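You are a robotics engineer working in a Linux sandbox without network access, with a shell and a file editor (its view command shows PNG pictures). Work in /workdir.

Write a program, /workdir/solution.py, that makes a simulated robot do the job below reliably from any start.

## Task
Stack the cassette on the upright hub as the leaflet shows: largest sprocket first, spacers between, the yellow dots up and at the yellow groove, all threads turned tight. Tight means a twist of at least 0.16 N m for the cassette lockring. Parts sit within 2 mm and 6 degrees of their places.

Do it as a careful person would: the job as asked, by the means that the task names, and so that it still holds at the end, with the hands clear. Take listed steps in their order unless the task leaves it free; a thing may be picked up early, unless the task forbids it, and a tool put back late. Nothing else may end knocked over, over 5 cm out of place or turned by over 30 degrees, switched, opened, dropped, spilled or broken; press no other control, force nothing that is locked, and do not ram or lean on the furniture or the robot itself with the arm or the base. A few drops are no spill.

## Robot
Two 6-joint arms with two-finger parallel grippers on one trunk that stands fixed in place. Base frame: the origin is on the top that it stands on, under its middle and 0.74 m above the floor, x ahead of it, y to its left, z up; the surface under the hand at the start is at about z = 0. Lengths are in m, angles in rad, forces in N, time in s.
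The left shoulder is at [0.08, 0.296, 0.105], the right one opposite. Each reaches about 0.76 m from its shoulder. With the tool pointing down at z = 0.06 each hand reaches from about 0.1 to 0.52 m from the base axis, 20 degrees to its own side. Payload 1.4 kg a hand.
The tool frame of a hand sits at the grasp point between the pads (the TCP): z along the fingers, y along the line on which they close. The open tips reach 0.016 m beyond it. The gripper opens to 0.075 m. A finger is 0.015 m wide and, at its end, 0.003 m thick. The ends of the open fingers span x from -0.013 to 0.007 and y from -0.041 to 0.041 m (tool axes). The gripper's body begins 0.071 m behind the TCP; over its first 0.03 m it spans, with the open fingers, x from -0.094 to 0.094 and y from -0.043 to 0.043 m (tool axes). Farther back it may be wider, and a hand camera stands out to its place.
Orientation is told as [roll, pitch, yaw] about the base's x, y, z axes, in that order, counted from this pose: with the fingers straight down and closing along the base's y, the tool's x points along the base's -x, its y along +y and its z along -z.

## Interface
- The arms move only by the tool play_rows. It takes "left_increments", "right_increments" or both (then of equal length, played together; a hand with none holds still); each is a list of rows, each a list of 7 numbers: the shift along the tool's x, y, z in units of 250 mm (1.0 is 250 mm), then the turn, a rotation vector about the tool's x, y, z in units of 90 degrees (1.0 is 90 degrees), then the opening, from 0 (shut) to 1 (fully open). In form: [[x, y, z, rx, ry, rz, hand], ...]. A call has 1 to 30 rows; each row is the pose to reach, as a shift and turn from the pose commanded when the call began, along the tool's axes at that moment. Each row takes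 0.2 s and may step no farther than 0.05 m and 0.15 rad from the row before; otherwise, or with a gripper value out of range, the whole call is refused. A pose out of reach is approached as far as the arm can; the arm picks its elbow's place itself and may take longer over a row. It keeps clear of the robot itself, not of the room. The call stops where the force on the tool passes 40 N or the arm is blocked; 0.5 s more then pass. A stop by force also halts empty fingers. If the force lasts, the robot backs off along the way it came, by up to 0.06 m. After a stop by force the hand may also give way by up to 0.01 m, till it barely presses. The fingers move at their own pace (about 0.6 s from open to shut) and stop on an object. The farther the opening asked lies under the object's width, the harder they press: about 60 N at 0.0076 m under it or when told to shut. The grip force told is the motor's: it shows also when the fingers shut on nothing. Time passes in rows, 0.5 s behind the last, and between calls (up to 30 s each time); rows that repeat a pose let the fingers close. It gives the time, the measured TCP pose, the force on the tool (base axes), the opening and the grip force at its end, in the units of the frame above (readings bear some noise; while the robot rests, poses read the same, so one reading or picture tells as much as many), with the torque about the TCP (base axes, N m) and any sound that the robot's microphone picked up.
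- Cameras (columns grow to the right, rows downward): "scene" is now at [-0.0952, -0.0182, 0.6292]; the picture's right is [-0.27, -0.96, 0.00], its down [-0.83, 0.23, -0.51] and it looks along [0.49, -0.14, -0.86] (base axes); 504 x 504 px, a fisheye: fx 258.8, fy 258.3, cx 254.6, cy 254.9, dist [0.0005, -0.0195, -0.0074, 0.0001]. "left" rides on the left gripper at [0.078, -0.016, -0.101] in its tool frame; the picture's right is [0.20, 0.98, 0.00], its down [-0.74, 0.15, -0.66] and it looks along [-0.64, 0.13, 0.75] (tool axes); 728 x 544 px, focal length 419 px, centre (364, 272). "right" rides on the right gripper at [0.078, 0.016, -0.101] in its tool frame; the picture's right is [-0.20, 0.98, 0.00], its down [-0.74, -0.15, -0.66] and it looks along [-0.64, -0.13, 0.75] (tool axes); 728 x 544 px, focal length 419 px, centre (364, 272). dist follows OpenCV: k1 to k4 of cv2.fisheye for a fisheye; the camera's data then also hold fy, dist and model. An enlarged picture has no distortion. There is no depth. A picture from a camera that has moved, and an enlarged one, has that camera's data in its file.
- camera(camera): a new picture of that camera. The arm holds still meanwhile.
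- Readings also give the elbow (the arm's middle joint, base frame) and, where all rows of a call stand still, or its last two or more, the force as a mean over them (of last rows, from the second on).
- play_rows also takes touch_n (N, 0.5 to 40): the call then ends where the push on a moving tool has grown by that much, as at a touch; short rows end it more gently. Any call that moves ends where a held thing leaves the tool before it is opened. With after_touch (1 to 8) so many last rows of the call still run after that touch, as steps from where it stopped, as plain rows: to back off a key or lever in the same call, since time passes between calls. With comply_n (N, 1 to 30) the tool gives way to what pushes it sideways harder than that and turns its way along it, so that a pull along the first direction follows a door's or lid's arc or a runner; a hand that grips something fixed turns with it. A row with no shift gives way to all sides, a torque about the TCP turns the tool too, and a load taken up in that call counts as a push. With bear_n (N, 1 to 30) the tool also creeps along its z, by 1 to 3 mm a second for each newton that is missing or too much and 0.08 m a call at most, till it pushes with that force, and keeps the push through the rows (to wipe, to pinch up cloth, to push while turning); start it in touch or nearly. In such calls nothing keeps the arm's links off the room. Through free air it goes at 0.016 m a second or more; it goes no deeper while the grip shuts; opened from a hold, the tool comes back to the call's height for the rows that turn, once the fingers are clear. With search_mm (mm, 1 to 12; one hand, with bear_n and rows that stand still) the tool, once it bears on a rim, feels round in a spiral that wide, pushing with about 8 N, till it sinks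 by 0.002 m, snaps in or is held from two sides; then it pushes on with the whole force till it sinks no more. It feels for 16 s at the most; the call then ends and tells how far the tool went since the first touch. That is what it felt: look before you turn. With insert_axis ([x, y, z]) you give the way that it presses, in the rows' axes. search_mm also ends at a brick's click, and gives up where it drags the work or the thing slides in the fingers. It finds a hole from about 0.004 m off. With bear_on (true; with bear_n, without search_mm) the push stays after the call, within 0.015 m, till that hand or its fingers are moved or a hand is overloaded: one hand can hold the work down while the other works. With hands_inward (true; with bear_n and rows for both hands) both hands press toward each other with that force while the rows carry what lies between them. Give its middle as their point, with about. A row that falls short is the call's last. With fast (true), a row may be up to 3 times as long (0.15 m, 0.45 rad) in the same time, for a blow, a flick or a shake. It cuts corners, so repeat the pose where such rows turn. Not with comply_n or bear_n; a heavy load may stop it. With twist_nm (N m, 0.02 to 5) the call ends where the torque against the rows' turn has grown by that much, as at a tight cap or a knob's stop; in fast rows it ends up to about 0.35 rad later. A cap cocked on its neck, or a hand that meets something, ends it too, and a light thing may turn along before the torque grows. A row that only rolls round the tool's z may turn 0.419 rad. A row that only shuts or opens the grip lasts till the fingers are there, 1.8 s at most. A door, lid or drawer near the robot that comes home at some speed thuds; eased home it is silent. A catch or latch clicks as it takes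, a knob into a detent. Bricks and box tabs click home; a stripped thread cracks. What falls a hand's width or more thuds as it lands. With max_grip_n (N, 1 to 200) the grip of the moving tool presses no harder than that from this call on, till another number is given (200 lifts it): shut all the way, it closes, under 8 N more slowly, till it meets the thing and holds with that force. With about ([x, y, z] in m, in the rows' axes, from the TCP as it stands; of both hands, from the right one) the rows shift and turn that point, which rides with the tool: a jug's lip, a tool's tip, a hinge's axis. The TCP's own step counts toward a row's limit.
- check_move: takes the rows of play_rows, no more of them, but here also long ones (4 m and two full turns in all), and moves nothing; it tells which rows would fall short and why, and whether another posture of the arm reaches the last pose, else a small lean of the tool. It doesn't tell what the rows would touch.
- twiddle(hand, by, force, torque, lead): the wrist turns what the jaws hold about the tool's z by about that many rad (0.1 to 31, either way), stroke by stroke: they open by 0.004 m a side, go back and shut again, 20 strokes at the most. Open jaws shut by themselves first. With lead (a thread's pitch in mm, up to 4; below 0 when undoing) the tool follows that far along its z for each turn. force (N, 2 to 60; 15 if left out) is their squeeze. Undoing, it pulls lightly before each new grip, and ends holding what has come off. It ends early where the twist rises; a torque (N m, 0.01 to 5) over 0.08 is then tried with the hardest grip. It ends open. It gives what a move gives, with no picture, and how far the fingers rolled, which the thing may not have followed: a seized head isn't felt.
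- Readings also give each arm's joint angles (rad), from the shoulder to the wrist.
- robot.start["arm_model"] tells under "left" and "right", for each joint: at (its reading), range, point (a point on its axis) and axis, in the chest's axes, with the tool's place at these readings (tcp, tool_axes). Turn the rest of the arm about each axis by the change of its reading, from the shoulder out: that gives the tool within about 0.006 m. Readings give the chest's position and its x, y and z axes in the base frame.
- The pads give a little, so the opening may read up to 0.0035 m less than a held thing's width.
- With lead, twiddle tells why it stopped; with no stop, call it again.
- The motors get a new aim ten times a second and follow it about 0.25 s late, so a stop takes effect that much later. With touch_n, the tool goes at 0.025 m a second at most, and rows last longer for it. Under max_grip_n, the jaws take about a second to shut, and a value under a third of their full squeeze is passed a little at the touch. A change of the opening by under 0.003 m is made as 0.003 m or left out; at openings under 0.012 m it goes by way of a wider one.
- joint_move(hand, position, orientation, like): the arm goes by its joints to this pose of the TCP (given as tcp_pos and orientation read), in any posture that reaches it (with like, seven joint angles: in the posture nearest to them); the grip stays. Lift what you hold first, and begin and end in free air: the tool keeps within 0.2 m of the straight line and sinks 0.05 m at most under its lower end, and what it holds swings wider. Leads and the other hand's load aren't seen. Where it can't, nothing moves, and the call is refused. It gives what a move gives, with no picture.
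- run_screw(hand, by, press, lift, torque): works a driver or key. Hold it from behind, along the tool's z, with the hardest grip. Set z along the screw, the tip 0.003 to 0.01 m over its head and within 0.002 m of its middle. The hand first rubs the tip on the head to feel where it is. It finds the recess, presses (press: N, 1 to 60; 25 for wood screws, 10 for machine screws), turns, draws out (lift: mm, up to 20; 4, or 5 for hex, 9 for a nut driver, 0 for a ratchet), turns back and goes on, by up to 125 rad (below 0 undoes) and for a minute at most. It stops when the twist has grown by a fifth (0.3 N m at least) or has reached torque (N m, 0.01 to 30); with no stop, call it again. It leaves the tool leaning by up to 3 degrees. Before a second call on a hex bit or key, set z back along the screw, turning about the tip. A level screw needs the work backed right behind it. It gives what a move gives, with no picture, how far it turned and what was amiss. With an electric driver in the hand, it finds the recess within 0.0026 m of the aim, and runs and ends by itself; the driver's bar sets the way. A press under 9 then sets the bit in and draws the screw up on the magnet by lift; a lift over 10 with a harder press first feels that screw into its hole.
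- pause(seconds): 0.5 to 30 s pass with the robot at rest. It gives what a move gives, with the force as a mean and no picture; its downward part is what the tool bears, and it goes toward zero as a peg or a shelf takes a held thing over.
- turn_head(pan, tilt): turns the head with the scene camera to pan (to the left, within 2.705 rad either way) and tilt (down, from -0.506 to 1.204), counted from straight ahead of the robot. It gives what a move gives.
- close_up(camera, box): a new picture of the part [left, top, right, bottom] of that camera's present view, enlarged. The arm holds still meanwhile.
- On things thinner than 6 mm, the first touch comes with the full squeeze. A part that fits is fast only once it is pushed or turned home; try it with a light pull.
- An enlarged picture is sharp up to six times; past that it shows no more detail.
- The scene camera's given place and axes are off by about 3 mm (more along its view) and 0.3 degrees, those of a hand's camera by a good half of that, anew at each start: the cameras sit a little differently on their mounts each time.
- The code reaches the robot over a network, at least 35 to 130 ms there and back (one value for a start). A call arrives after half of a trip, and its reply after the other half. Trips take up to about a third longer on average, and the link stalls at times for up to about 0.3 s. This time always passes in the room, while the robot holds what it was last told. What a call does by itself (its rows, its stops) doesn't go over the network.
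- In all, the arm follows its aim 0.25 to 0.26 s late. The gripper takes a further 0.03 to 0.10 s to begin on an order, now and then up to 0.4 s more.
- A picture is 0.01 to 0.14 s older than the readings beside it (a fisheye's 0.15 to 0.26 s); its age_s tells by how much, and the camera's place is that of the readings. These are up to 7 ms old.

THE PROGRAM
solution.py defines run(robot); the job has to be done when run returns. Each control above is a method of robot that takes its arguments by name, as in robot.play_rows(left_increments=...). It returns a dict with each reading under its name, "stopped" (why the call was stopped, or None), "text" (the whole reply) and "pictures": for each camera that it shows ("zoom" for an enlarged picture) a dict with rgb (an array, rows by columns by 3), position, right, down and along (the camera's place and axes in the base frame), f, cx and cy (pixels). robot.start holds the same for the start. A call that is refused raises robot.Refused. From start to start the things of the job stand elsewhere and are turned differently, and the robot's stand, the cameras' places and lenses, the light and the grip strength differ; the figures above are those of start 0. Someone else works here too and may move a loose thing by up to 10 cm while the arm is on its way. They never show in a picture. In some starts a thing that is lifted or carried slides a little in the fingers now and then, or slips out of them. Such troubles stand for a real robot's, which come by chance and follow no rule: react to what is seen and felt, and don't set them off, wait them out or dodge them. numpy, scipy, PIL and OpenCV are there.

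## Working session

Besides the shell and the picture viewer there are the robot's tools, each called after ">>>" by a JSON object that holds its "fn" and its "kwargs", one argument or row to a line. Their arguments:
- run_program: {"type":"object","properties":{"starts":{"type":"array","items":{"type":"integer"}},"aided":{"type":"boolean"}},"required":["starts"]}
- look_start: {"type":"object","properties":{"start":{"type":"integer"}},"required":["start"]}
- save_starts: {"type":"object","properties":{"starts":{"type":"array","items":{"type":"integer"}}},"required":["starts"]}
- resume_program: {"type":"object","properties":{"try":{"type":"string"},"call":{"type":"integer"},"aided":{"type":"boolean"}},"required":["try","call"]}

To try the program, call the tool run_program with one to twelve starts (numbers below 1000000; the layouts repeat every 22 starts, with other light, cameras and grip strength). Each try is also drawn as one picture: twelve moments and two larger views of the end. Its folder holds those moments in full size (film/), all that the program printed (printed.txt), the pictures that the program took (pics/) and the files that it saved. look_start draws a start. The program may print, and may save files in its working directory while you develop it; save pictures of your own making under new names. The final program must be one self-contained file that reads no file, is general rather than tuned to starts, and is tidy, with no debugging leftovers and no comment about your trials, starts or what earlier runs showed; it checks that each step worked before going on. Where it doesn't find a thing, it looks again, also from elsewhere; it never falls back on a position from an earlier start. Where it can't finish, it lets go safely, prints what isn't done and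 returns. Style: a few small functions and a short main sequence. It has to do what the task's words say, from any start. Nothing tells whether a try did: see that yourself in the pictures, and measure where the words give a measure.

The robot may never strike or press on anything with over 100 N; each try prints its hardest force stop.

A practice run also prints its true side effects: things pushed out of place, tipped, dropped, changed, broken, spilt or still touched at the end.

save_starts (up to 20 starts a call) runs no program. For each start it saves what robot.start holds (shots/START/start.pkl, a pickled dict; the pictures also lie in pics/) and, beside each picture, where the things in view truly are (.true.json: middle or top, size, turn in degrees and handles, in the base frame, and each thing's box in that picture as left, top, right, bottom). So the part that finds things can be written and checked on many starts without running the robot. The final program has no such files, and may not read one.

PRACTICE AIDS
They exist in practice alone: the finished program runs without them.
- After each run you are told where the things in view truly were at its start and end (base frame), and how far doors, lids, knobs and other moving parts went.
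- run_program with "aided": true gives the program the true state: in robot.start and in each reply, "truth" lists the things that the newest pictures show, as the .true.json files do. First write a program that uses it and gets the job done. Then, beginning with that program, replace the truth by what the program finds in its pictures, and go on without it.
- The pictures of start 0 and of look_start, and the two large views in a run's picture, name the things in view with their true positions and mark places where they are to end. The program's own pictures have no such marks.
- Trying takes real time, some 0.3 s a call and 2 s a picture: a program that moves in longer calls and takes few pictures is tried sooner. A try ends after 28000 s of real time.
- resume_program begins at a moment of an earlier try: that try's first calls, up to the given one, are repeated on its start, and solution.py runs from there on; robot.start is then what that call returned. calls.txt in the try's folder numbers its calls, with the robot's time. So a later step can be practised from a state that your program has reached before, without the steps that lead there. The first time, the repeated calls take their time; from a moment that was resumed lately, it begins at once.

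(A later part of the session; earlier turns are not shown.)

>>> {"fn": "run_program", "kwargs": {
  "starts": [500,501,502,503,504,505,506,507,508,509,510,511]
}}

```text
start 500: the program ran to its end; ended at 1776 s after 932 calls; force stops 0; side effects: none; picture: runs/080_start500/film.png
truly, at the start (base frame, m): thirty six tooth sprocket middle [0.382, -0.173, 0.086], turned 102.0 degrees; thirty two tooth sprocket middle [0.345, -0.181, 0.078], turned 102.0 degrees; twenty eight tooth sprocket middle [0.307, -0.189, 0.07], turned 102.0 degrees; twenty four tooth sprocket middle [0.27, -0.197, 0.062], turned 102.0 degrees; twenty one tooth sprocket middle [0.232, -0.206, 0.056], turned 102.0 degrees; eighteen tooth sprocket middle [0.195, -0.214, 0.05], turned 102.0 degrees; sixteen tooth sprocket middle [0.158, -0.222, 0.046], turned 102.0 degrees; fourteen tooth sprocket middle [0.129, -0.539, 0.025], turned -115.0 degrees; twelve tooth sprocket middle [0.091, -0.621, 0.025], turned -115.0 degrees; eleven tooth sprocket middle [0.055, -0.698, 0.026], turned -115.0 degrees; cassette lockring middle [0.02, -0.775, 0.025], turned -115.0 degrees; pedal leaflet middle [0.549, 0.275, 0.133], turned -90.0 degrees; sprocket board middle [0.269, -0.197, 0.014], turned -78.0 degrees; red pedal body middle [0.375, 0.525, 0.06], turned -90.0 degrees; left pedal board middle [0.28, 0.525, 0.021], turned -90.0 degrees; red pedal body middle [0.375, 0.025, 0.06], turned -90.0 degrees
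truly, at the end (base frame, m): thirty six tooth sprocket middle [0.26, -0.435, 0.126], turned -89.0 degrees; thirty two tooth sprocket middle [0.26, -0.435, 0.13], turned -90.0 degrees; twenty eight tooth sprocket middle [0.26, -0.435, 0.134], turned -91.0 degrees; twenty four tooth sprocket middle [0.26, -0.435, 0.138], turned -91.0 degrees; sprocket spacer middle [0.26, -0.435, 0.155], turned -103.0 degrees; twenty one tooth sprocket middle [0.26, -0.435, 0.142], turned -90.0 degrees; sprocket spacer middle [0.26, -0.435, 0.159], turned -94.0 degrees; eighteen tooth sprocket middle [0.26, -0.435, 0.145], turned -90.0 degrees; sixteen tooth sprocket middle [0.26, -0.435, 0.149], turned -90.0 degrees; fourteen tooth sprocket middle [0.26, -0.435, 0.153], turned -90.0 degrees; twelve tooth sprocket middle [0.26, -0.435, 0.157], turned -90.0 degrees; eleven tooth sprocket middle [0.26, -0.435, 0.161], turned -90.0 degrees; cassette lockring middle [0.26, -0.435, 0.163], turned -1.0 degrees; spacer board middle [0.138, -0.689, 0.015], turned -115.0 degrees
The cassette is stacked and the lockring is tight.

start 501: the program ran to its end; ended at 1779 s after 961 calls; force stops 0; side effects: none; picture: runs/080_start501/film.png
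truly, at the start (base frame, m): thirty six tooth sprocket middle [0.452, 0.294, 0.086], turned 121.0 degrees; thirty two tooth sprocket middle [0.418, 0.274, 0.078], turned 121.0 degrees; sprocket spacer middle [0.438, -0.156, 0.027], turned -88.0 degrees; twenty eight tooth sprocket middle [0.386, 0.254, 0.07], turned 121.0 degrees; sprocket spacer middle [0.441, -0.228, 0.027], turned -88.0 degrees; twenty four tooth sprocket middle [0.353, 0.234, 0.062], turned 121.0 degrees; sprocket spacer middle [0.443, -0.3, 0.027], turned -88.0 degrees; twenty one tooth sprocket middle [0.32, 0.213, 0.057], turned 121.0 degrees; sprocket spacer middle [0.446, -0.372, 0.027], turned -88.0 degrees; eighteen tooth sprocket middle [0.288, 0.194, 0.051], turned 121.0 degrees; sixteen tooth sprocket middle [0.255, 0.174, 0.047], turned 121.0 degrees; sprocket spacer middle [0.37, -0.195, 0.027], turned -88.0 degrees; fourteen tooth sprocket middle [0.284, -0.101, 0.025], turned -88.0 degrees; sprocket spacer middle [0.372, -0.267, 0.027], turned -88.0 degrees; twelve tooth sprocket middle [0.287, -0.191, 0.025], turned -88.0 degrees; sprocket spacer middle [0.374, -0.339, 0.027], turned -88.0 degrees
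truly, at the end (base frame, m): thirty six tooth sprocket middle [0.31, 0.015, 0.126], turned -89.0 degrees; thirty two tooth sprocket middle [0.31, 0.015, 0.13], turned -89.0 degrees; twenty eight tooth sprocket middle [0.31, 0.015, 0.134], turned -89.0 degrees; twenty four tooth sprocket middle [0.31, 0.015, 0.138], turned -90.0 degrees; sprocket spacer middle [0.31, 0.015, 0.155], turned -70.0 degrees; twenty one tooth sprocket middle [0.31, 0.015, 0.142], turned -91.0 degrees; sprocket spacer middle [0.31, 0.015, 0.159], turned -30.0 degrees; eighteen tooth sprocket middle [0.31, 0.015, 0.145], turned -91.0 degrees; sixteen tooth sprocket middle [0.31, 0.015, 0.149], turned -90.0 degrees; fourteen tooth sprocket middle [0.31, 0.015, 0.153], turned -90.0 degrees; twelve tooth sprocket middle [0.31, 0.015, 0.157], turned -90.0 degrees; eleven tooth sprocket middle [0.31, 0.015, 0.161], turned -90.0 degrees; cassette lockring middle [0.31, 0.015, 0.163], turned 31.0 degrees
The cassette is stacked and the lockring is tight.

start 502: the program ran to its end; ended at 1712 s after 922 calls; force stops 0; side effects: none; picture: runs/080_start502/film.png
truly, at the start (base frame, m): thirty six tooth sprocket middle [0.452, -0.024, 0.086], turned 93.0 degrees; sprocket spacer middle [0.319, -0.333, 0.027], turned -85.0 degrees; thirty two tooth sprocket middle [0.414, -0.026, 0.078], turned 93.0 degrees; sprocket spacer middle [0.325, -0.405, 0.027], turned -85.0 degrees; twenty eight tooth sprocket middle [0.376, -0.028, 0.07], turned 93.0 degrees; sprocket spacer middle [0.331, -0.476, 0.027], turned -85.0 degrees; twenty four tooth sprocket middle [0.338, -0.03, 0.062], turned 93.0 degrees; sprocket spacer middle [0.337, -0.548, 0.027], turned -85.0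 degrees; twenty one tooth sprocket middle [0.299, -0.032, 0.056], turned 93.0 degrees; sprocket spacer middle [0.344, -0.62, 0.027], turned -85.0 degrees; eighteen tooth sprocket middle [0.261, -0.034, 0.05], turned 93.0 degrees; sprocket spacer middle [0.252, -0.375, 0.027], turned -85.0 degrees; sixteen tooth sprocket middle [0.223, -0.036, 0.046], turned 93.0 degrees; sprocket spacer middle [0.258, -0.447, 0.027], turned -85.0 degrees; fourteen tooth sprocket middle [0.169, -0.358, 0.025], turned -85.0 degrees; sprocket spacer middle [0.265, -0.518, 0.027], turned -85.0 degrees
truly, at the end (base frame, m): thirty six tooth sprocket middle [0.31, -0.185, 0.126], turned -90.0 degrees; thirty two tooth sprocket middle [0.31, -0.185, 0.13], turned -90.0 degrees; twenty eight tooth sprocket middle [0.31, -0.185, 0.134], turned -90.0 degrees; twenty four tooth sprocket middle [0.31, -0.185, 0.138], turned -90.0 degrees; sprocket spacer middle [0.31, -0.185, 0.155], turned -91.0 degrees; twenty one tooth sprocket middle [0.31, -0.185, 0.142], turned -90.0 degrees; sprocket spacer middle [0.31, -0.185, 0.159], turned -43.0 degrees; eighteen tooth sprocket middle [0.31, -0.185, 0.145], turned -90.0 degrees; sixteen tooth sprocket middle [0.31, -0.185, 0.149], turned -90.0 degrees; fourteen tooth sprocket middle [0.31, -0.185, 0.153], turned -90.0 degrees; twelve tooth sprocket middle [0.31, -0.185, 0.157], turned -90.0 degrees; eleven tooth sprocket middle [0.31, -0.185, 0.161], turned -90.0 degrees; cassette lockring middle [0.31, -0.185, 0.163], turned 49.0 degrees
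The cassette is stacked and the lockring is tight.

start 503: the program ran to its end; ended at 1557 s after 814 calls; force stops 0; side effects: none; picture: runs/080_start503/film.png
truly, at the start (base frame, m): thirty six tooth sprocket middle [0.41, 0.102, 0.086], turned 86.0 degrees; sprocket spacer middle [0.394, -0.237, 0.027], turned -89.0 degrees; thirty two tooth sprocket middle [0.372, 0.105, 0.078], turned 86.0 degrees; sprocket spacer middle [0.395, -0.309, 0.027], turned -89.0 degrees; twenty eight tooth sprocket middle [0.334, 0.108, 0.07], turned 86.0 degrees; sprocket spacer middle [0.397, -0.381, 0.027], turned -89.0 degrees; twenty four tooth sprocket middle [0.296, 0.11, 0.062], turned 86.0 degrees; sprocket spacer middle [0.398, -0.453, 0.027], turned -89.0 degrees; twenty one tooth sprocket middle [0.257, 0.113, 0.056], turned 86.0 degrees; sprocket spacer middle [0.399, -0.525, 0.027], turned -89.0 degrees; eighteen tooth sprocket middle [0.219, 0.116, 0.05], turned 86.0 degrees; sprocket spacer middle [0.325, -0.274, 0.027], turned -89.0 degrees; sixteen tooth sprocket middle [0.181, 0.118, 0.046], turned 86.0 degrees; sprocket spacer middle [0.326, -0.346, 0.027], turned -89.0 degrees; fourteen tooth sprocket middle [0.242, -0.252, 0.025], turned -89.0 degrees; sprocket spacer middle [0.327, -0.418, 0.027], turned -89.0 degrees
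truly, at the end (base frame, m): thirty six tooth sprocket middle [0.31, -0.085, 0.126], turned -90.0 degrees; thirty two tooth sprocket middle [0.31, -0.085, 0.13], turned -90.0 degrees; twenty eight tooth sprocket middle [0.31, -0.085, 0.134], turned -90.0 degrees; twenty four tooth sprocket middle [0.31, -0.085, 0.138], turned -91.0 degrees; sprocket spacer middle [0.31, -0.085, 0.155], turned -19.0 degrees; twenty one tooth sprocket middle [0.31, -0.085, 0.142], turned -90.0 degrees; sprocket spacer middle [0.31, -0.085, 0.159], turned -20.0 degrees; eighteen tooth sprocket middle [0.31, -0.085, 0.145], turned -90.0 degrees; sixteen tooth sprocket middle [0.31, -0.085, 0.149], turned -90.0 degrees; fourteen tooth sprocket middle [0.31, -0.085, 0.153], turned -90.0 degrees; twelve tooth sprocket middle [0.31, -0.085, 0.157], turned -90.0 degrees; eleven tooth sprocket middle [0.31, -0.085, 0.161], turned -90.0 degrees; cassette lockring middle [0.31, -0.085, 0.163], turned 60.0 degrees
The cassette is stacked and the lockring is tight.

start 504: the program ran to its end; ended at 1822 s after 919 calls; force stops 0; side effects: none; picture: runs/080_start504/film.png
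truly, at the start (base frame, m): thirty six tooth sprocket middle [0.394, 0.154, 0.086], turned 90.0 degrees; thirty two tooth sprocket middle [0.356, 0.155, 0.078], turned 90.0 degrees; twenty eight tooth sprocket middle [0.318, 0.155, 0.07], turned 90.0 degrees; sprocket spacer middle [0.345, -0.272, 0.027], turned -84.0 degrees; twenty four tooth sprocket middle [0.28, 0.155, 0.062], turned 90.0 degrees; sprocket spacer middle [0.353, -0.343, 0.027], turned -84.0 degrees; twenty one tooth sprocket middle [0.241, 0.155, 0.056], turned 90.0 degrees; sprocket spacer middle [0.361, -0.415, 0.027], turned -84.0 degrees; eighteen tooth sprocket middle [0.203, 0.156, 0.05], turned 90.0 degrees; sprocket spacer middle [0.263, -0.172, 0.027], turned -84.0 degrees; sixteen tooth sprocket middle [0.165, 0.156, 0.046], turned 90.0 degrees; fourteen tooth sprocket middle [0.179, -0.157, 0.025], turned -84.0 degrees; twelve tooth sprocket middle [0.189, -0.247, 0.025], turned -84.0 degrees; eleven tooth sprocket middle [0.199, -0.331, 0.026], turned -84.0 degrees; amber reflector middle [0.35, 0.423, 0.039], turned -90.0 degrees; spacer board middle [0.266, -0.28, 0.015], turned -84.0 degrees
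truly, at the end (base frame, m): thirty six tooth sprocket middle [0.31, 0.015, 0.126], turned -89.0 degrees; thirty two tooth sprocket middle [0.31, 0.015, 0.13], turned -89.0 degrees; twenty eight tooth sprocket middle [0.31, 0.015, 0.134], turned -90.0 degrees; twenty four tooth sprocket middle [0.31, 0.015, 0.138], turned -91.0 degrees; sprocket spacer middle [0.31, 0.015, 0.155], turned -39.0 degrees; twenty one tooth sprocket middle [0.31, 0.015, 0.142], turned -90.0 degrees; sprocket spacer middle [0.31, 0.015, 0.159], turned -12.0 degrees; eighteen tooth sprocket middle [0.31, 0.015, 0.145], turned -90.0 degrees; sixteen tooth sprocket middle [0.31, 0.015, 0.149], turned -90.0 degrees; fourteen tooth sprocket middle [0.31, 0.015, 0.153], turned -90.0 degrees; twelve tooth sprocket middle [0.31, 0.015, 0.157], turned -90.0 degrees; eleven tooth sprocket middle [0.31, 0.015, 0.161], turned -90.0 degrees; cassette lockring middle [0.31, 0.015, 0.163], turned 82.0 degrees
The cassette is stacked and the lockring is tight.

start 505: the program ran to its end; ended at 1663 s after 877 calls; force stops 0; side effects: none; picture: runs/080_start505/film.png
truly, at the start (base frame, m): thirty six tooth sprocket middle [0.446, 0.13, 0.086], turned 112.0 degrees; sprocket spacer middle [0.341, -0.202, 0.027], turned -77.0 degrees; thirty two tooth sprocket middle [0.411, 0.115, 0.078], turned 112.0 degrees; sprocket spacer middle [0.357, -0.272, 0.027], turned -77.0 degrees; twenty eight tooth sprocket middle [0.375, 0.101, 0.07], turned 112.0 degrees; sprocket spacer middle [0.374, -0.342, 0.027], turned -77.0 degrees; twenty four tooth sprocket middle [0.34, 0.086, 0.062], turned 112.0 degrees; sprocket spacer middle [0.39, -0.412, 0.027], turned -77.0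 degrees; twenty one tooth sprocket middle [0.304, 0.071, 0.056], turned 112.0 degrees; sprocket spacer middle [0.407, -0.482, 0.027], turned -77.0 degrees; eighteen tooth sprocket middle [0.269, 0.057, 0.05], turned 112.0 degrees; sprocket spacer middle [0.281, -0.253, 0.027], turned -77.0 degrees; sixteen tooth sprocket middle [0.234, 0.043, 0.046], turned 112.0 degrees; sprocket spacer middle [0.298, -0.323, 0.027], turned -77.0 degrees; fourteen tooth sprocket middle [0.196, -0.248, 0.025], turned -77.0 degrees; sprocket spacer middle [0.314, -0.393, 0.027], turned -77.0 degrees
truly, at the end (base frame, m): thirty six tooth sprocket middle [0.31, -0.085, 0.126], turned -90.0 degrees; thirty two tooth sprocket middle [0.31, -0.085, 0.13], turned -90.0 degrees; twenty eight tooth sprocket middle [0.31, -0.085, 0.134], turned -90.0 degrees; twenty four tooth sprocket middle [0.31, -0.085, 0.138], turned -91.0 degrees; sprocket spacer middle [0.31, -0.085, 0.155], turned -20.0 degrees; twenty one tooth sprocket middle [0.31, -0.085, 0.142], turned -90.0 degrees; sprocket spacer middle [0.31, -0.085, 0.159], turned -22.0 degrees; eighteen tooth sprocket middle [0.31, -0.085, 0.145], turned -90.0 degrees; sixteen tooth sprocket middle [0.31, -0.085, 0.149], turned -90.0 degrees; fourteen tooth sprocket middle [0.31, -0.085, 0.153], turned -90.0 degrees; twelve tooth sprocket middle [0.31, -0.085, 0.157], turned -90.0 degrees; eleven tooth sprocket middle [0.31, -0.085, 0.161], turned -90.0 degrees; cassette lockring middle [0.31, -0.085, 0.163], turned -136.0 degrees; sprocket board middle [0.339, 0.086, 0.014], turned -68.0 degrees; spacer board middle [0.296, -0.36, 0.015], turned -77.0 degrees; cassette leaflet middle [0.623, -0.221, 0.133], turned -90.0 degrees
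Stopped: the right arm was held up. Not done: the lockring and all that comes after it.

start 506: the program ran to its end; ended at 1764 s after 964 calls; force stops 0; side effects: none; picture: runs/080_start506/film.png
truly, at the start (base frame, m): thirty six tooth sprocket middle [0.486, 0.287, 0.086], turned 95.0 degrees; thirty two tooth sprocket middle [0.448, 0.283, 0.078], turned 95.0 degrees; sprocket spacer middle [0.42, -0.158, 0.027], turned -95.0 degrees; twenty eight tooth sprocket middle [0.41, 0.28, 0.07], turned 95.0 degrees; sprocket spacer middle [0.414, -0.229, 0.027], turned -95.0 degrees; twenty four tooth sprocket middle [0.372, 0.277, 0.062], turned 95.0 degrees; sprocket spacer middle [0.408, -0.301, 0.027], turned -95.0 degrees; twenty one tooth sprocket middle [0.333, 0.274, 0.056], turned 95.0 degrees; sprocket spacer middle [0.402, -0.373, 0.027], turned -95.0 degrees; eighteen tooth sprocket middle [0.295, 0.27, 0.05], turned 95.0 degrees; sixteen tooth sprocket middle [0.257, 0.267, 0.046], turned 95.0 degrees; sprocket spacer middle [0.347, -0.188, 0.027], turned -95.0 degrees; fourteen tooth sprocket middle [0.273, -0.086, 0.025], turned -95.0 degrees; sprocket spacer middle [0.341, -0.26, 0.027], turned -95.0 degrees; twelve tooth sprocket middle [0.266, -0.175, 0.025], turned -95.0 degrees; sprocket spacer middle [0.335, -0.331, 0.027], turned -95.0 degrees
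truly, at the end (base frame, m): thirty six tooth sprocket middle [0.31, 0.065, 0.126], turned -90.0 degrees; thirty two tooth sprocket middle [0.31, 0.065, 0.13], turned -90.0 degrees; twenty eight tooth sprocket middle [0.31, 0.065, 0.134], turned -90.0 degrees; twenty four tooth sprocket middle [0.31, 0.065, 0.138], turned -90.0 degrees; sprocket spacer middle [0.31, 0.065, 0.155], turned -39.0 degrees; twenty one tooth sprocket middle [0.31, 0.065, 0.142], turned -90.0 degrees; sprocket spacer middle [0.31, 0.065, 0.159], turned -30.0 degrees; eighteen tooth sprocket middle [0.31, 0.065, 0.145], turned -90.0 degrees; sixteen tooth sprocket middle [0.31, 0.065, 0.149], turned -90.0 degrees; fourteen tooth sprocket middle [0.31, 0.065, 0.153], turned -90.0 degrees; twelve tooth sprocket middle [0.31, 0.065, 0.157], turned -90.0 degrees; eleven tooth sprocket middle [0.31, 0.065, 0.161], turned -90.0 degrees; cassette lockring middle [0.31, 0.065, 0.163], turned 40.0 degrees
The cassette is stacked and the lockring is tight.

start 507: the program ran to its end; ended at 1773 s after 973 calls; force stops 0; side effects: none; picture: runs/080_start507/film.png
truly, at the start (base frame, m): thirty six tooth sprocket middle [0.319, -0.04, 0.086], turned 94.0 degrees; thirty two tooth sprocket middle [0.281, -0.043, 0.078], turned 94.0 degrees; twenty eight tooth sprocket middle [0.243, -0.046, 0.07], turned 94.0 degrees; sprocket spacer middle [0.35, -0.448, 0.027], turned -81.0 degrees; twenty four tooth sprocket middle [0.204, -0.049, 0.062], turned 94.0 degrees; twenty one tooth sprocket middle [0.166, -0.052, 0.056], turned 94.0 degrees; sprocket spacer middle [0.372, -0.59, 0.027], turned -81.0 degrees; eighteen tooth sprocket middle [0.128, -0.055, 0.05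], turned 94.0 degrees; sixteen tooth sprocket middle [0.09, -0.058, 0.046], turned 94.0 degrees; sprocket spacer middle [0.276, -0.423, 0.027], turned -81.0 degrees; fourteen tooth sprocket middle [0.18, -0.34, 0.025], turned -81.0 degrees; sprocket spacer middle [0.286, -0.494, 0.027], turned -81.0 degrees; twelve tooth sprocket middle [0.194, -0.429, 0.025], turned -81.0 degrees; sprocket spacer middle [0.297, -0.565, 0.027], turned -81.0 degrees; eleven tooth sprocket middle [0.206, -0.513, 0.026], turned -81.0 degrees; cassette lockring middle [0.219, -0.597, 0.025], turned -81.0 degrees
truly, at the end (base frame, m): thirty six tooth sprocket middle [0.31, -0.185, 0.126], turned -90.0 degrees; thirty two tooth sprocket middle [0.31, -0.185, 0.13], turned -90.0 degrees; twenty eight tooth sprocket middle [0.31, -0.185, 0.134], turned -90.0 degrees; twenty four tooth sprocket middle [0.31, -0.185, 0.138], turned -90.0 degrees; sprocket spacer middle [0.31, -0.185, 0.155], turned -30.0 degrees; twenty one tooth sprocket middle [0.31, -0.185, 0.142], turned -90.0 degrees; sprocket spacer middle [0.31, -0.185, 0.159], turned -30.0 degrees; eighteen tooth sprocket middle [0.31, -0.185, 0.145], turned -90.0 degrees; sixteen tooth sprocket middle [0.31, -0.185, 0.149], turned -90.0 degrees; fourteen tooth sprocket middle [0.31, -0.185, 0.153], turned -90.0 degrees; twelve tooth sprocket middle [0.31, -0.185, 0.157], turned -90.0 degrees; eleven tooth sprocket middle [0.31, -0.185, 0.161], turned -90.0 degrees; cassette lockring middle [0.31, -0.185, 0.163], turned 61.0 degrees
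The cassette is stacked and the lockring is tight.

start 508: the program ran to its end; ended at 1706 s after 873 calls; force stops 0; side effects: none; picture: runs/080_start508/film.png
truly, at the start (base frame, m): thirty six tooth sprocket middle [0.444, 0.132, 0.086], turned 73.0 degrees; sprocket spacer middle [0.383, -0.167, 0.027], turned -100.0 degrees; thirty two tooth sprocket middle [0.407, 0.143, 0.078], turned 73.0 degrees; sprocket spacer middle [0.371, -0.238, 0.027], turned -100.0 degrees; twenty eight tooth sprocket middle [0.371, 0.154, 0.07], turned 73.0 degrees; sprocket spacer middle [0.359, -0.309, 0.027], turned -100.0 degrees; twenty four tooth sprocket middle [0.334, 0.165, 0.062], turned 73.0 degrees; sprocket spacer middle [0.346, -0.38, 0.027], turned -100.0 degrees; twenty one tooth sprocket middle [0.297, 0.177, 0.056], turned 73.0 degrees; sprocket spacer middle [0.334, -0.451, 0.027], turned -100.0 degrees; eighteen tooth sprocket middle [0.261, 0.188, 0.05], turned 73.0 degrees; sprocket spacer middle [0.308, -0.19, 0.027], turned -100.0 degrees; sixteen tooth sprocket middle [0.224, 0.199, 0.046], turned 73.0 degrees; sprocket spacer middle [0.296, -0.261, 0.027], turned -100.0 degrees; fourteen tooth sprocket middle [0.232, -0.153, 0.025], turned -100.0 degrees; sprocket spacer middle [0.284, -0.332, 0.027], turned -100.0 degrees
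truly, at the end (base frame, m): thirty six tooth sprocket middle [0.31, 0.015, 0.126], turned -90.0 degrees; thirty two tooth sprocket middle [0.31, 0.015, 0.13], turned -90.0 degrees; twenty eight tooth sprocket middle [0.31, 0.015, 0.134], turned -90.0 degrees; twenty four tooth sprocket middle [0.31, 0.015, 0.138], turned -90.0 degrees; sprocket spacer middle [0.31, 0.015, 0.155], turned -60.0 degrees; twenty one tooth sprocket middle [0.31, 0.015, 0.142], turned -90.0 degrees; sprocket spacer middle [0.31, 0.015, 0.159], turned -21.0 degrees; eighteen tooth sprocket middle [0.31, 0.015, 0.145], turned -90.0 degrees; sixteen tooth sprocket middle [0.31, 0.015, 0.149], turned -90.0 degrees; fourteen tooth sprocket middle [0.31, 0.015, 0.153], turned -90.0 degrees; twelve tooth sprocket middle [0.31, 0.015, 0.157], turned -90.0 degrees; eleven tooth sprocket middle [0.31, 0.015, 0.161], turned -90.0 degrees; cassette lockring middle [0.31, 0.015, 0.163], turned 62.0 degrees
The cassette is stacked and the lockring is tight.

start 509: the program ran to its end; ended at 1705 s after 882 calls; force stops 0; side effects: none; picture: runs/080_start509/film.png
truly, at the start (base frame, m): thirty six tooth sprocket middle [0.368, 0.136, 0.086], turned 73.0 degrees; sprocket spacer middle [0.386, -0.167, 0.027], turned -92.0 degrees; thirty two tooth sprocket middle [0.331, 0.147, 0.078], turned 73.0 degrees; sprocket spacer middle [0.384, -0.239, 0.027], turned -92.0 degrees; twenty eight tooth sprocket middle [0.295, 0.159, 0.07], turned 73.0 degrees; sprocket spacer middle [0.381, -0.311, 0.027], turned -92.0 degrees; twenty four tooth sprocket middle [0.258, 0.17, 0.062], turned 73.0 degrees; sprocket spacer middle [0.379, -0.383, 0.027], turned -92.0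 degrees; twenty one tooth sprocket middle [0.221, 0.181, 0.056], turned 73.0 degrees; sprocket spacer middle [0.377, -0.455, 0.027], turned -92.0 degrees; eighteen tooth sprocket middle [0.185, 0.192, 0.05], turned 73.0 degrees; sixteen tooth sprocket middle [0.148, 0.203, 0.046], turned 73.0 degrees; fourteen tooth sprocket middle [0.234, -0.174, 0.025], turned -92.0 degrees; twelve tooth sprocket middle [0.231, -0.264, 0.025], turned -92.0 degrees; sprocket spacer middle [0.308, -0.417, 0.027], turned -92.0 degrees; red pedal body middle [0.375, 0.425, 0.06], turned -90.0 degrees
truly, at the end (base frame, m): thirty six tooth sprocket middle [0.26, -0.035, 0.126], turned -90.0 degrees; thirty two tooth sprocket middle [0.26, -0.035, 0.13], turned -90.0 degrees; twenty eight tooth sprocket middle [0.26, -0.035, 0.134], turned -90.0 degrees; twenty four tooth sprocket middle [0.26, -0.035, 0.138], turned -91.0 degrees; sprocket spacer middle [0.26, -0.035, 0.155], turned -40.0 degrees; twenty one tooth sprocket middle [0.26, -0.035, 0.142], turned -91.0 degrees; sprocket spacer middle [0.26, -0.035, 0.159], turned -60.0 degrees; eighteen tooth sprocket middle [0.26, -0.035, 0.145], turned -90.0 degrees; sixteen tooth sprocket middle [0.26, -0.035, 0.149], turned -90.0 degrees; fourteen tooth sprocket middle [0.26, -0.035, 0.153], turned -90.0 degrees; twelve tooth sprocket middle [0.26, -0.035, 0.157], turned -90.0 degrees; eleven tooth sprocket middle [0.26, -0.035, 0.161], turned -90.0 degrees; cassette lockring middle [0.26, -0.035, 0.163], turned 71.0 degrees
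The cassette is stacked and the lockring is tight.

start 510: the program ran to its end; ended at 1830 s after 962 calls; force stops 0; side effects: none; picture: runs/080_start510/film.png
truly, at the start (base frame, m): thirty six tooth sprocket middle [0.39, -0.043, 0.086], turned 59.0 degrees; sprocket spacer middle [0.343, -0.355, 0.027], turned -92.0 degrees; thirty two tooth sprocket middle [0.357, -0.023, 0.078], turned 59.0 degrees; sprocket spacer middle [0.34, -0.427, 0.027], turned -92.0 degrees; twenty eight tooth sprocket middle [0.324, -0.003, 0.07], turned 59.0 degrees; sprocket spacer middle [0.337, -0.499, 0.027], turned -92.0 degrees; twenty four tooth sprocket middle [0.291, 0.016, 0.062], turned 59.0 degrees; sprocket spacer middle [0.334, -0.571, 0.027], turned -92.0 degrees; twenty one tooth sprocket middle [0.258, 0.036, 0.056], turned 59.0 degrees; sprocket spacer middle [0.332, -0.643, 0.027], turned -92.0 degrees; eighteen tooth sprocket middle [0.225, 0.056, 0.05], turned 59.0 degrees; sprocket spacer middle [0.272, -0.388, 0.027], turned -92.0 degrees; sixteen tooth sprocket middle [0.193, 0.075, 0.046], turned 59.0 degrees; sprocket spacer middle [0.269, -0.46, 0.027], turned -92.0 degrees; fourteen tooth sprocket middle [0.191, -0.361, 0.025], turned -92.0 degrees; sprocket spacer middle [0.266, -0.532, 0.027], turned -92.0 degrees
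truly, at the end (base frame, m): thirty six tooth sprocket middle [0.31, -0.185, 0.126], turned -90.0 degrees; thirty two tooth sprocket middle [0.31, -0.185, 0.13], turned -90.0 degrees; twenty eight tooth sprocket middle [0.31, -0.185, 0.134], turned -90.0 degrees; twenty four tooth sprocket middle [0.31, -0.185, 0.138], turned -90.0 degrees; sprocket spacer middle [0.31, -0.185, 0.155], turned -40.0 degrees; twenty one tooth sprocket middle [0.31, -0.185, 0.142], turned -90.0 degrees; sprocket spacer middle [0.31, -0.185, 0.159], turned -41.0 degrees; eighteen tooth sprocket middle [0.31, -0.185, 0.145], turned -90.0 degrees; sixteen tooth sprocket middle [0.31, -0.185, 0.149], turned -90.0 degrees; fourteen tooth sprocket middle [0.31, -0.185, 0.153], turned -90.0 degrees; twelve tooth sprocket middle [0.31, -0.185, 0.157], turned -90.0 degrees; eleven tooth sprocket middle [0.31, -0.185, 0.161], turned -90.0 degrees; cassette lockring middle [0.31, -0.185, 0.163], turned 50.0 degrees
The cassette is stacked and the lockring is tight.

start 511: the program ran to its end; ended at 1659 s after 896 calls; force stops 0; side effects: none; picture: runs/080_start511/film.png
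truly, at the start (base frame, m): thirty six tooth sprocket middle [0.415, 0.208, 0.086], turned 118.0 degrees; sprocket spacer middle [0.354, -0.196, 0.027], turned -84.0 degrees; thirty two tooth sprocket middle [0.381, 0.19, 0.078], turned 118.0 degrees; sprocket spacer middle [0.361, -0.268, 0.027], turned -84.0 degrees; twenty eight tooth sprocket middle [0.347, 0.172, 0.07], turned 118.0 degrees; sprocket spacer middle [0.368, -0.339, 0.027], turned -84.0 degrees; twenty four tooth sprocket middle [0.314, 0.154, 0.062], turned 118.0 degrees; sprocket spacer middle [0.375, -0.411, 0.027], turned -84.0 degrees; twenty one tooth sprocket middle [0.279, 0.136, 0.056], turned 118.0 degrees; sprocket spacer middle [0.382, -0.483, 0.027], turned -84.0 degrees; eighteen tooth sprocket middle [0.246, 0.118, 0.05], turned 118.0 degrees; sixteen tooth sprocket middle [0.212, 0.1, 0.046], turned 118.0 degrees; fourteen tooth sprocket middle [0.204, -0.223, 0.025], turned -84.0 degrees; twelve tooth sprocket middle [0.213, -0.312, 0.025], turned -84.0 degrees; sprocket spacer middle [0.309, -0.454, 0.027], turned -84.0 degrees; cassette lockring middle [0.23, -0.482, 0.025], turned -84.0 degrees
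truly, at the end (base frame, m): thirty six tooth sprocket middle [0.31, -0.085, 0.126], turned -90.0 degrees; thirty two tooth sprocket middle [0.31, -0.085, 0.13], turned -90.0 degrees; twenty eight tooth sprocket middle [0.31, -0.085, 0.134], turned -91.0 degrees; twenty four tooth sprocket middle [0.31, -0.085, 0.138], turned -91.0 degrees; sprocket spacer middle [0.31, -0.085, 0.155], turned -40.0 degrees; twenty one tooth sprocket middle [0.31, -0.085, 0.142], turned -90.0 degrees; sprocket spacer middle [0.31, -0.085, 0.159], turned -81.0 degrees; eighteen tooth sprocket middle [0.31, -0.085, 0.145], turned -90.0 degrees; sixteen tooth sprocket middle [0.31, -0.085, 0.149], turned -90.0 degrees; fourteen tooth sprocket middle [0.31, -0.085, 0.153], turned -90.0 degrees; twelve tooth sprocket middle [0.31, -0.085, 0.157], turned -90.0 degrees; eleven tooth sprocket middle [0.31, -0.085, 0.161], turned -90.0 degrees; cassette lockring middle [0.31, -0.085, 0.163], turned 68.0 degrees
The cassette is stacked and the lockring is tight.
```

```bash
cd /workdir; cat tmp/sum.sh; bash tmp/sum.sh 080 | grep -v "torque grew\| mem " | cut -c1-220; tail -30 runs/080_start505/log.txt | cut -c1-220
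```

```text
for r in /workdir/runs/$1*; do echo == $(basename $r) $(grep -c STACKED $r/log.txt) stacked; grep -h "STACKED" $r/log.txt | python3 -c "
import sys,re
o=[]
for l in sys.stdin:
    v=re.findall(r'\[([^\]]*)\]',l)
    if len(v)<3: o.append('None');continue
    p=list(map(float,v[1].split()));a=list(map(float,v[2].split()));o.append(f'{p[2]:.1f}/{(a[0]**2+a[1]**2)**.5:.0f}')
print(' '.join(o))"; grep -h "TROUBLE\|mem\|!!\|??" $r/log.txt | cut -c1-160; done
== 080_start500 20 stacked
0.0/0 0.5/1 -0.0/0 0.4/0 -0.1/0 0.4/1 0.1/0 0.5/1 -0.2/0 0.3/0 -0.2/0 0.2/1 -0.4/0 0.0/1 -0.6/0 -0.4/1 -0.7/0 -0.7/1 -0.6/1 -1.3/0
[142 317s 484r]   ?? UNSEATED the 32 tooth sprocket [0.3 0.2 4.1] [ 0.3  6.5 -1.1]
[171 362s 569r]   ?? trouble ("the left camera can't get there",) ['vantage', 'hand_views', 'best_sighting', 'find_loose', 'is_home']
[385 814s 1400r]   ?? trouble ("the right camera can't get there",) ['vantage', 'watchers', 'put_on_pinched', 'put_on']
[468 980s 1740r]   ?? trouble ("the right camera can't get there",) ['vantage', 'watchers', 'put_on_pinched', 'put_on']
[544 1131s 2053r]   ?? trouble ('the right arm finds no free way',) ['route', 'travel', 'watchers', 'put_on_pinched']
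== 080_start501 20 stacked
-0.8/0 0.3/1 0.9/4 0.4/1 -0.1/0 0.5/1 -0.3/0 0.1/1 -0.4/0 0.2/1 -0.5/0 0.1/1 -0.8/0 -0.2/1 -0.7/0 -0.4/1 -0.8/0 -0.9/1 -0.7/1 -1.2/0
[540 1095s 2033r]   !! play_rows stopped in row 2 (right hand): the held thing left the tool; the commanded pose is now the measured one []
[921 1711s 4532r]   ?? trouble ('the hand was held up at the lockring',) ['stroke', 'tighten', 'put_on', 'stack', 'stack']
[929 1730s 4946r]   ?? trouble ('the right hand touches something',) ['settle', 'grip_edges', 'tighten', 'put_on', 'stack']
[930 1732s 5031r]   !! ['right hand out of reach, approached as far as the arm can: row 7 (row 7: joint 4 at its end (1 is at the shoulder); short by 0.002 m an
[931 1733s 5054r]   ?? trouble ('the right arm was held up',) ['follow', 'grip_edges', 'tighten', 'put_on', 'stack']
== 080_start502 20 stacked
0.1/0 0.8/1 -0.4/0 0.5/1 -0.4/0 0.9/1 -0.2/0 0.6/1 -0.3/0 0.6/0 -0.2/0 0.0/0 -0.5/0 -0.2/0 -0.5/1 -0.4/0 -0.4/1 -0.6/0 -0.5/0 -1.2/0
[517 1038s 1859r]   ?? trouble ("the right camera can't get there",) ['vantage', 'watchers', 'put_on_pinched', 'put_on']
[555 1106s 2028r]   !! ["right hand out of reach, approached as far as the arm can: row 6 (row 6: the arm would meet the robot's body; short by 0.005 m and 0.0 
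[556 1107s 2029r]   ?? trouble ('the right arm was held up',) ['follow', 'approach', 'fetch_flat']
== 080_start503 20 stacked
-0.5/0 0.1/1 -0.8/1 0.0/0 -0.7/0 -0.4/1 -0.8/0 -0.6/1 -0.6/0 0.1/1 -0.9/0 -0.2/1 -1.0/1 -0.4/1 -1.0/0 -0.7/0 -1.0/1 -0.8/0 -1.0/0 -1.5/0
== 080_start504 20 stacked
-0.7/1 0.1/1 0.5/4 0.5/1 -0.4/1 0.1/1 -0.7/0 0.4/1 -0.7/1 0.2/1 -0.8/1 0.3/1 -1.0/0 -0.3/1 -0.6/0 -0.7/1 -0.9/0 -1.2/1 -0.6/1 -1.5/1
== 080_start505 19 stacked
0.7/0 1.9/2 1.4/4 1.8/2 0.2/0 1.6/2 0.2/0 1.5/2 0.2/1 1.6/2 0.1/1 1.2/2 -0.5/0 1.1/2 0.3/1 0.5/2 -0.0/2 -0.3/2 -0.5/2
[823 1593s 4743r]   ?? trouble ('the hand was held up at the lockring',) ['stroke', 'tighten', 'put_on', 'stack', 'stack']
[871 1657s 6308r]   ?? trouble ('the fingers have missed the lockring',) ['grip_edges', 'tighten', 'put_on', 'stack', 'stack']
[872 1658s 6309r]   !! ['right hand out of reach, approached as far as the arm can: row 5 (row 5: joint 4 at its end (1 is at the shoulder); short by 0.002 m an
[873 1659s 6310r]   ?? trouble ('the right arm was held up',) ['follow', 'move', 'relax', 'let_go', 'tighten']
[873 1659s 6310r] TROUBLE the right arm was held up ['stack', 'put_on', 'tighten', 'let_go', 'relax', 'move', 'follow']
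== 080_start506 20 stacked
-0.0/0 0.8/0 1.0/4 1.0/0 0.6/0 1.0/1 0.1/0 1.0/0 -0.2/0 0.9/0 -0.2/1 0.4/0 -0.5/1 0.6/1 -0.4/1 -0.2/1 -0.6/1 -0.5/1 -0.7/1 -1.2/1
[925 1700s 4629r]   ?? trouble ('the hand was held up at the lockring',) ['stroke', 'tighten', 'put_on', 'stack', 'stack']
[934 1720s 4964r]   ?? trouble ('the right hand touches something',) ['settle', 'grip_edges', 'tighten', 'put_on', 'stack']
[935 1722s 5052r]   !! ['right hand out of reach, approached as far as the arm can: row 8 (row 8: joint 4 at its end (1 is at the shoulder); short by 0.003 m an
[936 1723s 5081r]   ?? trouble ('the right arm was held up',) ['follow', 'grip_edges', 'tighten', 'put_on', 'stack']
== 080_start507 20 stacked
0.1/0 0.3/0 0.0/0 0.6/0 -0.3/1 0.8/0 -0.1/1 0.5/0 -0.3/1 0.8/0 -0.4/1 0.4/0 -0.3/1 0.0/0 -0.4/1 -0.1/1 -0.6/1 -0.9/1 -0.3/1 -1.2/1
[557 1109s 2046r]   ?? trouble ('the right arm finds no free way',) ['route', 'travel', 'park', 'clear_hands', 'is_home', 'stack']
[886 1656s 4908r]   ?? trouble ('the hand was held up at the lockring',) ['stroke', 'tighten', 'put_on', 'stack', 'stack']
[897 1676s 5242r]   ?? trouble ('the right hand touches something',) ['settle', 'grip_edges', 'tighten', 'put_on', 'stack']
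[903 1686s 5560r]   ?? trouble ('the right hand touches something',) ['settle', 'grip_edges', 'tighten', 'put_on', 'stack']
[910 1696s 5824r]   ?? trouble ('the right hand touches something',) ['settle', 'grip_edges', 'tighten', 'put_on', 'stack']
[916 1706s 6058r]   ?? trouble ('the right hand touches something',) ['settle', 'grip_edges', 'tighten', 'put_on', 'stack']
[920 1713s 6158r]   !! play_rows stopped in row 7 (right hand): the held thing left the tool; the commanded pose is now the measured one []
[920 1713s 6158r]   ?? trouble ('the right arm was held up',) ['follow', 'move', 'relax', 'grip_edges', 'tighten']
== 080_start508 20 stacked
0.2/0 0.9/0 2.4/3 0.8/0 0.0/0 1.0/0 0.2/0 0.8/0 -0.1/1 1.0/0 0.0/1 0.4/0 -0.5/1 0.4/0 -0.1/1 0.1/0 -0.4/1 -0.4/1 -0.2/1 -1.0/1
== 080_start509 20 stacked
0.3/0 0.2/1 -0.4/1 -0.1/1 -0.6/1 0.3/1 -0.6/1 0.7/1 -0.6/1 0.8/1 -0.7/0 0.5/1 -0.8/1 0.2/1 -0.7/0 -0.2/1 -0.7/1 -0.6/1 -0.7/1 -1.2/1
[616 1276s 3265r]   ?? trouble ('the 11 tooth sprocket does not go on the hub',) ['put_on_by_edge', 'put_on', 'stack', 'stack']
[771 1534s 4878r]   ?? trouble ('the hand was held up at the lockring',) ['stroke', 'tighten', 'put_on', 'stack', 'stack']
[780 1553s 5027r]   ?? trouble ('the right hand touches something',) ['settle', 'grip_edges', 'tighten', 'put_on', 'stack']
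[785 1562s 5293r]   ?? trouble ('the right hand touches something',) ['settle', 'grip_edges', 'tighten', 'put_on', 'stack']
[790 1570s 5577r]   ?? trouble ('the right hand touches something',) ['settle', 'grip_edges', 'tighten', 'put_on', 'stack']
[795 1578s 5774r]   ?? trouble ('the right hand touches something',) ['settle', 'grip_edges', 'tighten', 'put_on', 'stack']
[799 1586s 5835r]   !! ['right hand out of reach, approached as far as the arm can: row 9 (row 9: joint 4 at its end (1 is at the shoulder); short by 0.003 m an
[800 1587s 5837r]   ?? trouble ('the right arm was held up',) ['follow', 'move', 'relax', 'grip_edges', 'tighten']
[820 1612s 5873r]   ?? trouble ('the right hand touches something',) ['settle', 'grip_edges', 'tighten', 'put_on', 'stack']
== 080_start510 20 stacked
-1.0/0 -0.2/1 -0.6/1 -0.2/1 -0.6/0 0.1/1 -0.6/1 0.2/1 -0.5/0 -0.3/1 -0.8/1 -0.2/1 -0.8/1 -0.4/1 -0.7/1 -0.4/1 -0.9/1 -0.8/0 -0.6/0 -1.4/1
[220 458s 675r]   ?? trouble ("the right camera can't get there",) ['vantage', 'watchers', 'put_on_pinched', 'put_on']
[301 627s 987r]   ?? trouble ('the right arm finds no free way',) ['route', 'travel', 'watchers', 'put_on_pinched']
[381 798s 1330r]   ?? trouble ("the right camera can't get there",) ['vantage', 'watchers', 'put_on_pinched', 'put_on']
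[439 926s 1608r]   ?? trouble ("the right camera can't get there",) ['vantage', 'watchers', 'put_on_pinched', 'put_on']
[498 1050s 1868r]   ?? trouble ("the right camera can't get there",) ['vantage', 'watchers', 'put_on_pinched', 'put_on']
== 080_start511 20 stacked
-0.6/0 0.3/0 -0.3/1 0.1/1 0.2/1 0.3/0 -0.2/1 -0.0/0 -0.3/0 0.4/0 -0.3/1 -0.2/1 -0.7/1 0.1/1 -0.5/1 -0.1/0 -0.7/1 -0.4/0 -0.7/1 -1.3/1
[474 983s 1778r]   ?? trouble ('the 14 tooth sprocket is not seen in its place',) ['spot_flat', 'hover_over', 'fetch_flat']
[790 1509s 4575r]   ?? trouble ('the hand was held up at the lockring',) ['stroke', 'tighten', 'put_on', 'stack', 'stack']
[802 1531s 4952r]   ?? trouble ('the right hand touches something',) ['settle', 'grip_edges', 'tighten', 'put_on', 'stack']
[809 1541s 5196r]   ?? trouble ('the right hand touches something',) ['settle', 'grip_edges', 'tighten', 'put_on', 'stack']
[817 1553s 5470r]   ?? trouble ('the right hand touches something',) ['settle', 'grip_edges', 'tighten', 'put_on', 'stack']
[822 1561s 5667r]   ?? trouble ('the right hand touches something',) ['settle', 'grip_edges', 'tighten', 'put_on', 'stack']
[825 1567s 5741r]   !! ['right hand out of reach, approached as far as the arm can: row 8 (row 8: joint 4 at its end (1 is at the shoulder); short by 0.002 m an
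[826 1568s 5741r]   ?? trouble ('the right arm was held up',) ['follow', 'move', 'relax', 'grip_edges', 'tighten']
[757 1483s 2964r] grip_edges right P [306.3 -92.2 180.8] lag [0. 0. 0.] [-0. -0. -0.] F [0.9, 1.3, 2.2] w 38.6 50.5
[759 1492s 2981r] stroke False part [0.7 2.7 4.9] [  -0.1   -0.1 -109.4] M [-0.36, 0.07, 0.05] w 38.6
[762 1494s 2984r] let_go right P [303.6 -89.5 183.4] lag [ 0.1 -0.2  0. ] [ 0.  -0.   0.1] F [-0.2, 0.3, -0.5] w 48.6 0.1
[764 1499s 2989r] f124 spot_flat share 0.7 off [ 0.1 -0.2 -0.2] [-1.2 -0.4 -0.4] at [306.9 -89.4 167. ]
[771 1506s 2998r] grip_edges right P [305.8 -91.7 180. ] lag [-0.4  0.5  0. ] [ 0.1 -0.1  0. ] F [1.8, 0.4, 2.9] w 38.8 50.9
[773 1514s 3014r] stroke False part [1.1 2.8 4.4] [   0.    -0.1 -109.2] M [-0.1, 0.14, 0.05] w 38.8
[776 1517s 3017r] let_go right P [303.1 -90.  180.6] lag [-0.4 -0.9 -1.8] [-0.1  0.2  0. ] F [-1.1, -1.0, -1.2] w 48.7 0.1
[778 1522s 3023r] f125 spot_flat share 0.72 off [ 0.3 -0.2 -0.4] [-1.2 -0.3  3.6] at [306.5 -89.2 166.6]
[782 1526s 3029r] grip_edges right P [305.4 -91.8 179.9] lag [-0.7  0.7  0. ] [ 0.1 -0.2 -0.1] F [4.8, 0.3, 5.4] w 38.5 50.9
[784 1534s 3243r] stroke False part [1.3 2.5 3.9] [ -0.1  -0.3 -99. ] M [-0.11, 0.19, 0.03] w 38.5
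[787 1537s 3308r] let_go right P [302.2 -89.8 180.3] lag [-0.6 -0.8 -2. ] [-0.  -0.1  0.2] F [0.0, 0.0, -1.0] w 48.5 0.1
[789 1542s 3314r] f126 spot_flat share 0.69 off [ 0.1 -0.6  0.1] [-1.2 -0.3  2.3] at [306.4 -88.7 166.7]
[795 1547s 3324r] grip_edges right P [306.3 -92.3 181.1] lag [-0.  0. -0.] [0. 0. 0.] F [-0.1, 0.4, 2.5] w 38.6 50.8
[797 1556s 3342r] stroke False part [-0.1  1.9  4.4] [  -0.2    0.3 -109.6] M [0.01, 0.01, 0.07] w 38.6
[800 1559s 3347r] let_go right P [303.3 -88.9 182.9] lag [ 0.2 -0.3 -0.9] [ 0. -0.  0.] F [-0.6, -0.9, -0.4] w 48.6 0.1
[802 1564s 3353r] f127 spot_flat share 0.7 off [-0.1  0.6 -0.6] [-1.2 -0.3  5.4] at [306.5 -89.3 166. ]
[811 1572s 3498r] grip_edges right P [305.9 -91.5 179.1] lag [ 0.1 -0.2  0. ] [ 0.1 -0.1 -0. ] F [3.5, 0.2, 4.5] w 38.5 49.8
[813 1581s 3990r] stroke False part [1.1 1.7 4.1] [  -0.4    0.1 -108.7] M [-0.15, 0.24, 0.05] w 38.5
[816 1584s 4027r] let_go right P [303.5 -89.6 179.8] lag [ 0.1 -1.1 -2.3] [ 0.  -0.  -0.1] F [0.8, 2.2, 1.0] w 48.5 0.1
[818 1588s 4034r] f128 spot_flat share 0.68 off [-0.2  0.  -0.2] [-1.3 -0.3  1.6] at [306.8 -89.3 165.8]
[823 1593s 4212r] grip_edges right P [305.8 -91.2 179.3] lag [ 0.2 -0.1  0. ] [ 0.2 -0.1 -0.2] F [0.6, 0.9, -0.1] w 38.8 49.9
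[823 1593s 4743r]   ?? trouble ('the hand was held up at the lockring',) ['stroke', 'tighten', 'put_on', 'stack', 'stack']
[826 1600s 4809r] let_go right P [304.8 -91.  180.9] lag [-1.   0.2 -1.3] [  0.5   0.2 -47.3] F [0.2, -0.9, 0.4] w 48.7 0.0
[828 1605s 4816r] f129 spot_flat share 0.69 off [-0.2  0.4  0.2] [-0.7 -0.2 -1.4] at [306.9 -89.8 166. ]
[871 1657s 6308r]   ?? trouble ('the fingers have missed the lockring',) ['grip_edges', 'tighten', 'put_on', 'stack', 'stack']
[872 1658s 6309r]   !! ['right hand out of reach, approached as far as the arm can: row 5 (row 5: joint 4 at its end (1 is at the shoulder); short by 0.002 m and 0.087 rad)']
[873 1659s 6310r]   ?? trouble ('the right arm was held up',) ['follow', 'move', 'relax', 'let_go', 'tighten']
[873 1659s 6310r] TROUBLE the right arm was held up ['stack', 'put_on', 'tighten', 'let_go', 'relax', 'move', 'follow']
[873 1659s 6310r] CHECKPOINT end call 873
[876 1663s 6314r] mem 217 cpu 125.307389749
```

```bash
cd /workdir && sed -n '818,832p' runs/080_start505/calls.txt | cut -c1-400; ls runs/080_start505 | grep -v "^f[0-9]\|^ck_" | head -20; grep -il "refus" runs/080_start*/calls.txt; grep -h -i "refus" runs/080_start*/calls.txt | cut -c1-300 | head
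```

```text
818 1588.4 s close_up
819 1589.4 s play_rows
820 1590.2 s play_rows
821 1591.2 s play_rows
822 1592.4 s play_rows
823 1593.2 s play_rows
824 1598.3 s play_rows
825 1599.5 s play_rows
826 1600.3 s play_rows
827 1604.9 s play_rows
828 1605.0 s close_up
829 1605.9 s play_rows
830 1607.9 s play_rows
831 1608.9 s play_rows
832 1609.7 s play_rows
calls.txt
film
film.png
log.txt
pics
printed.txt
solution.py
```

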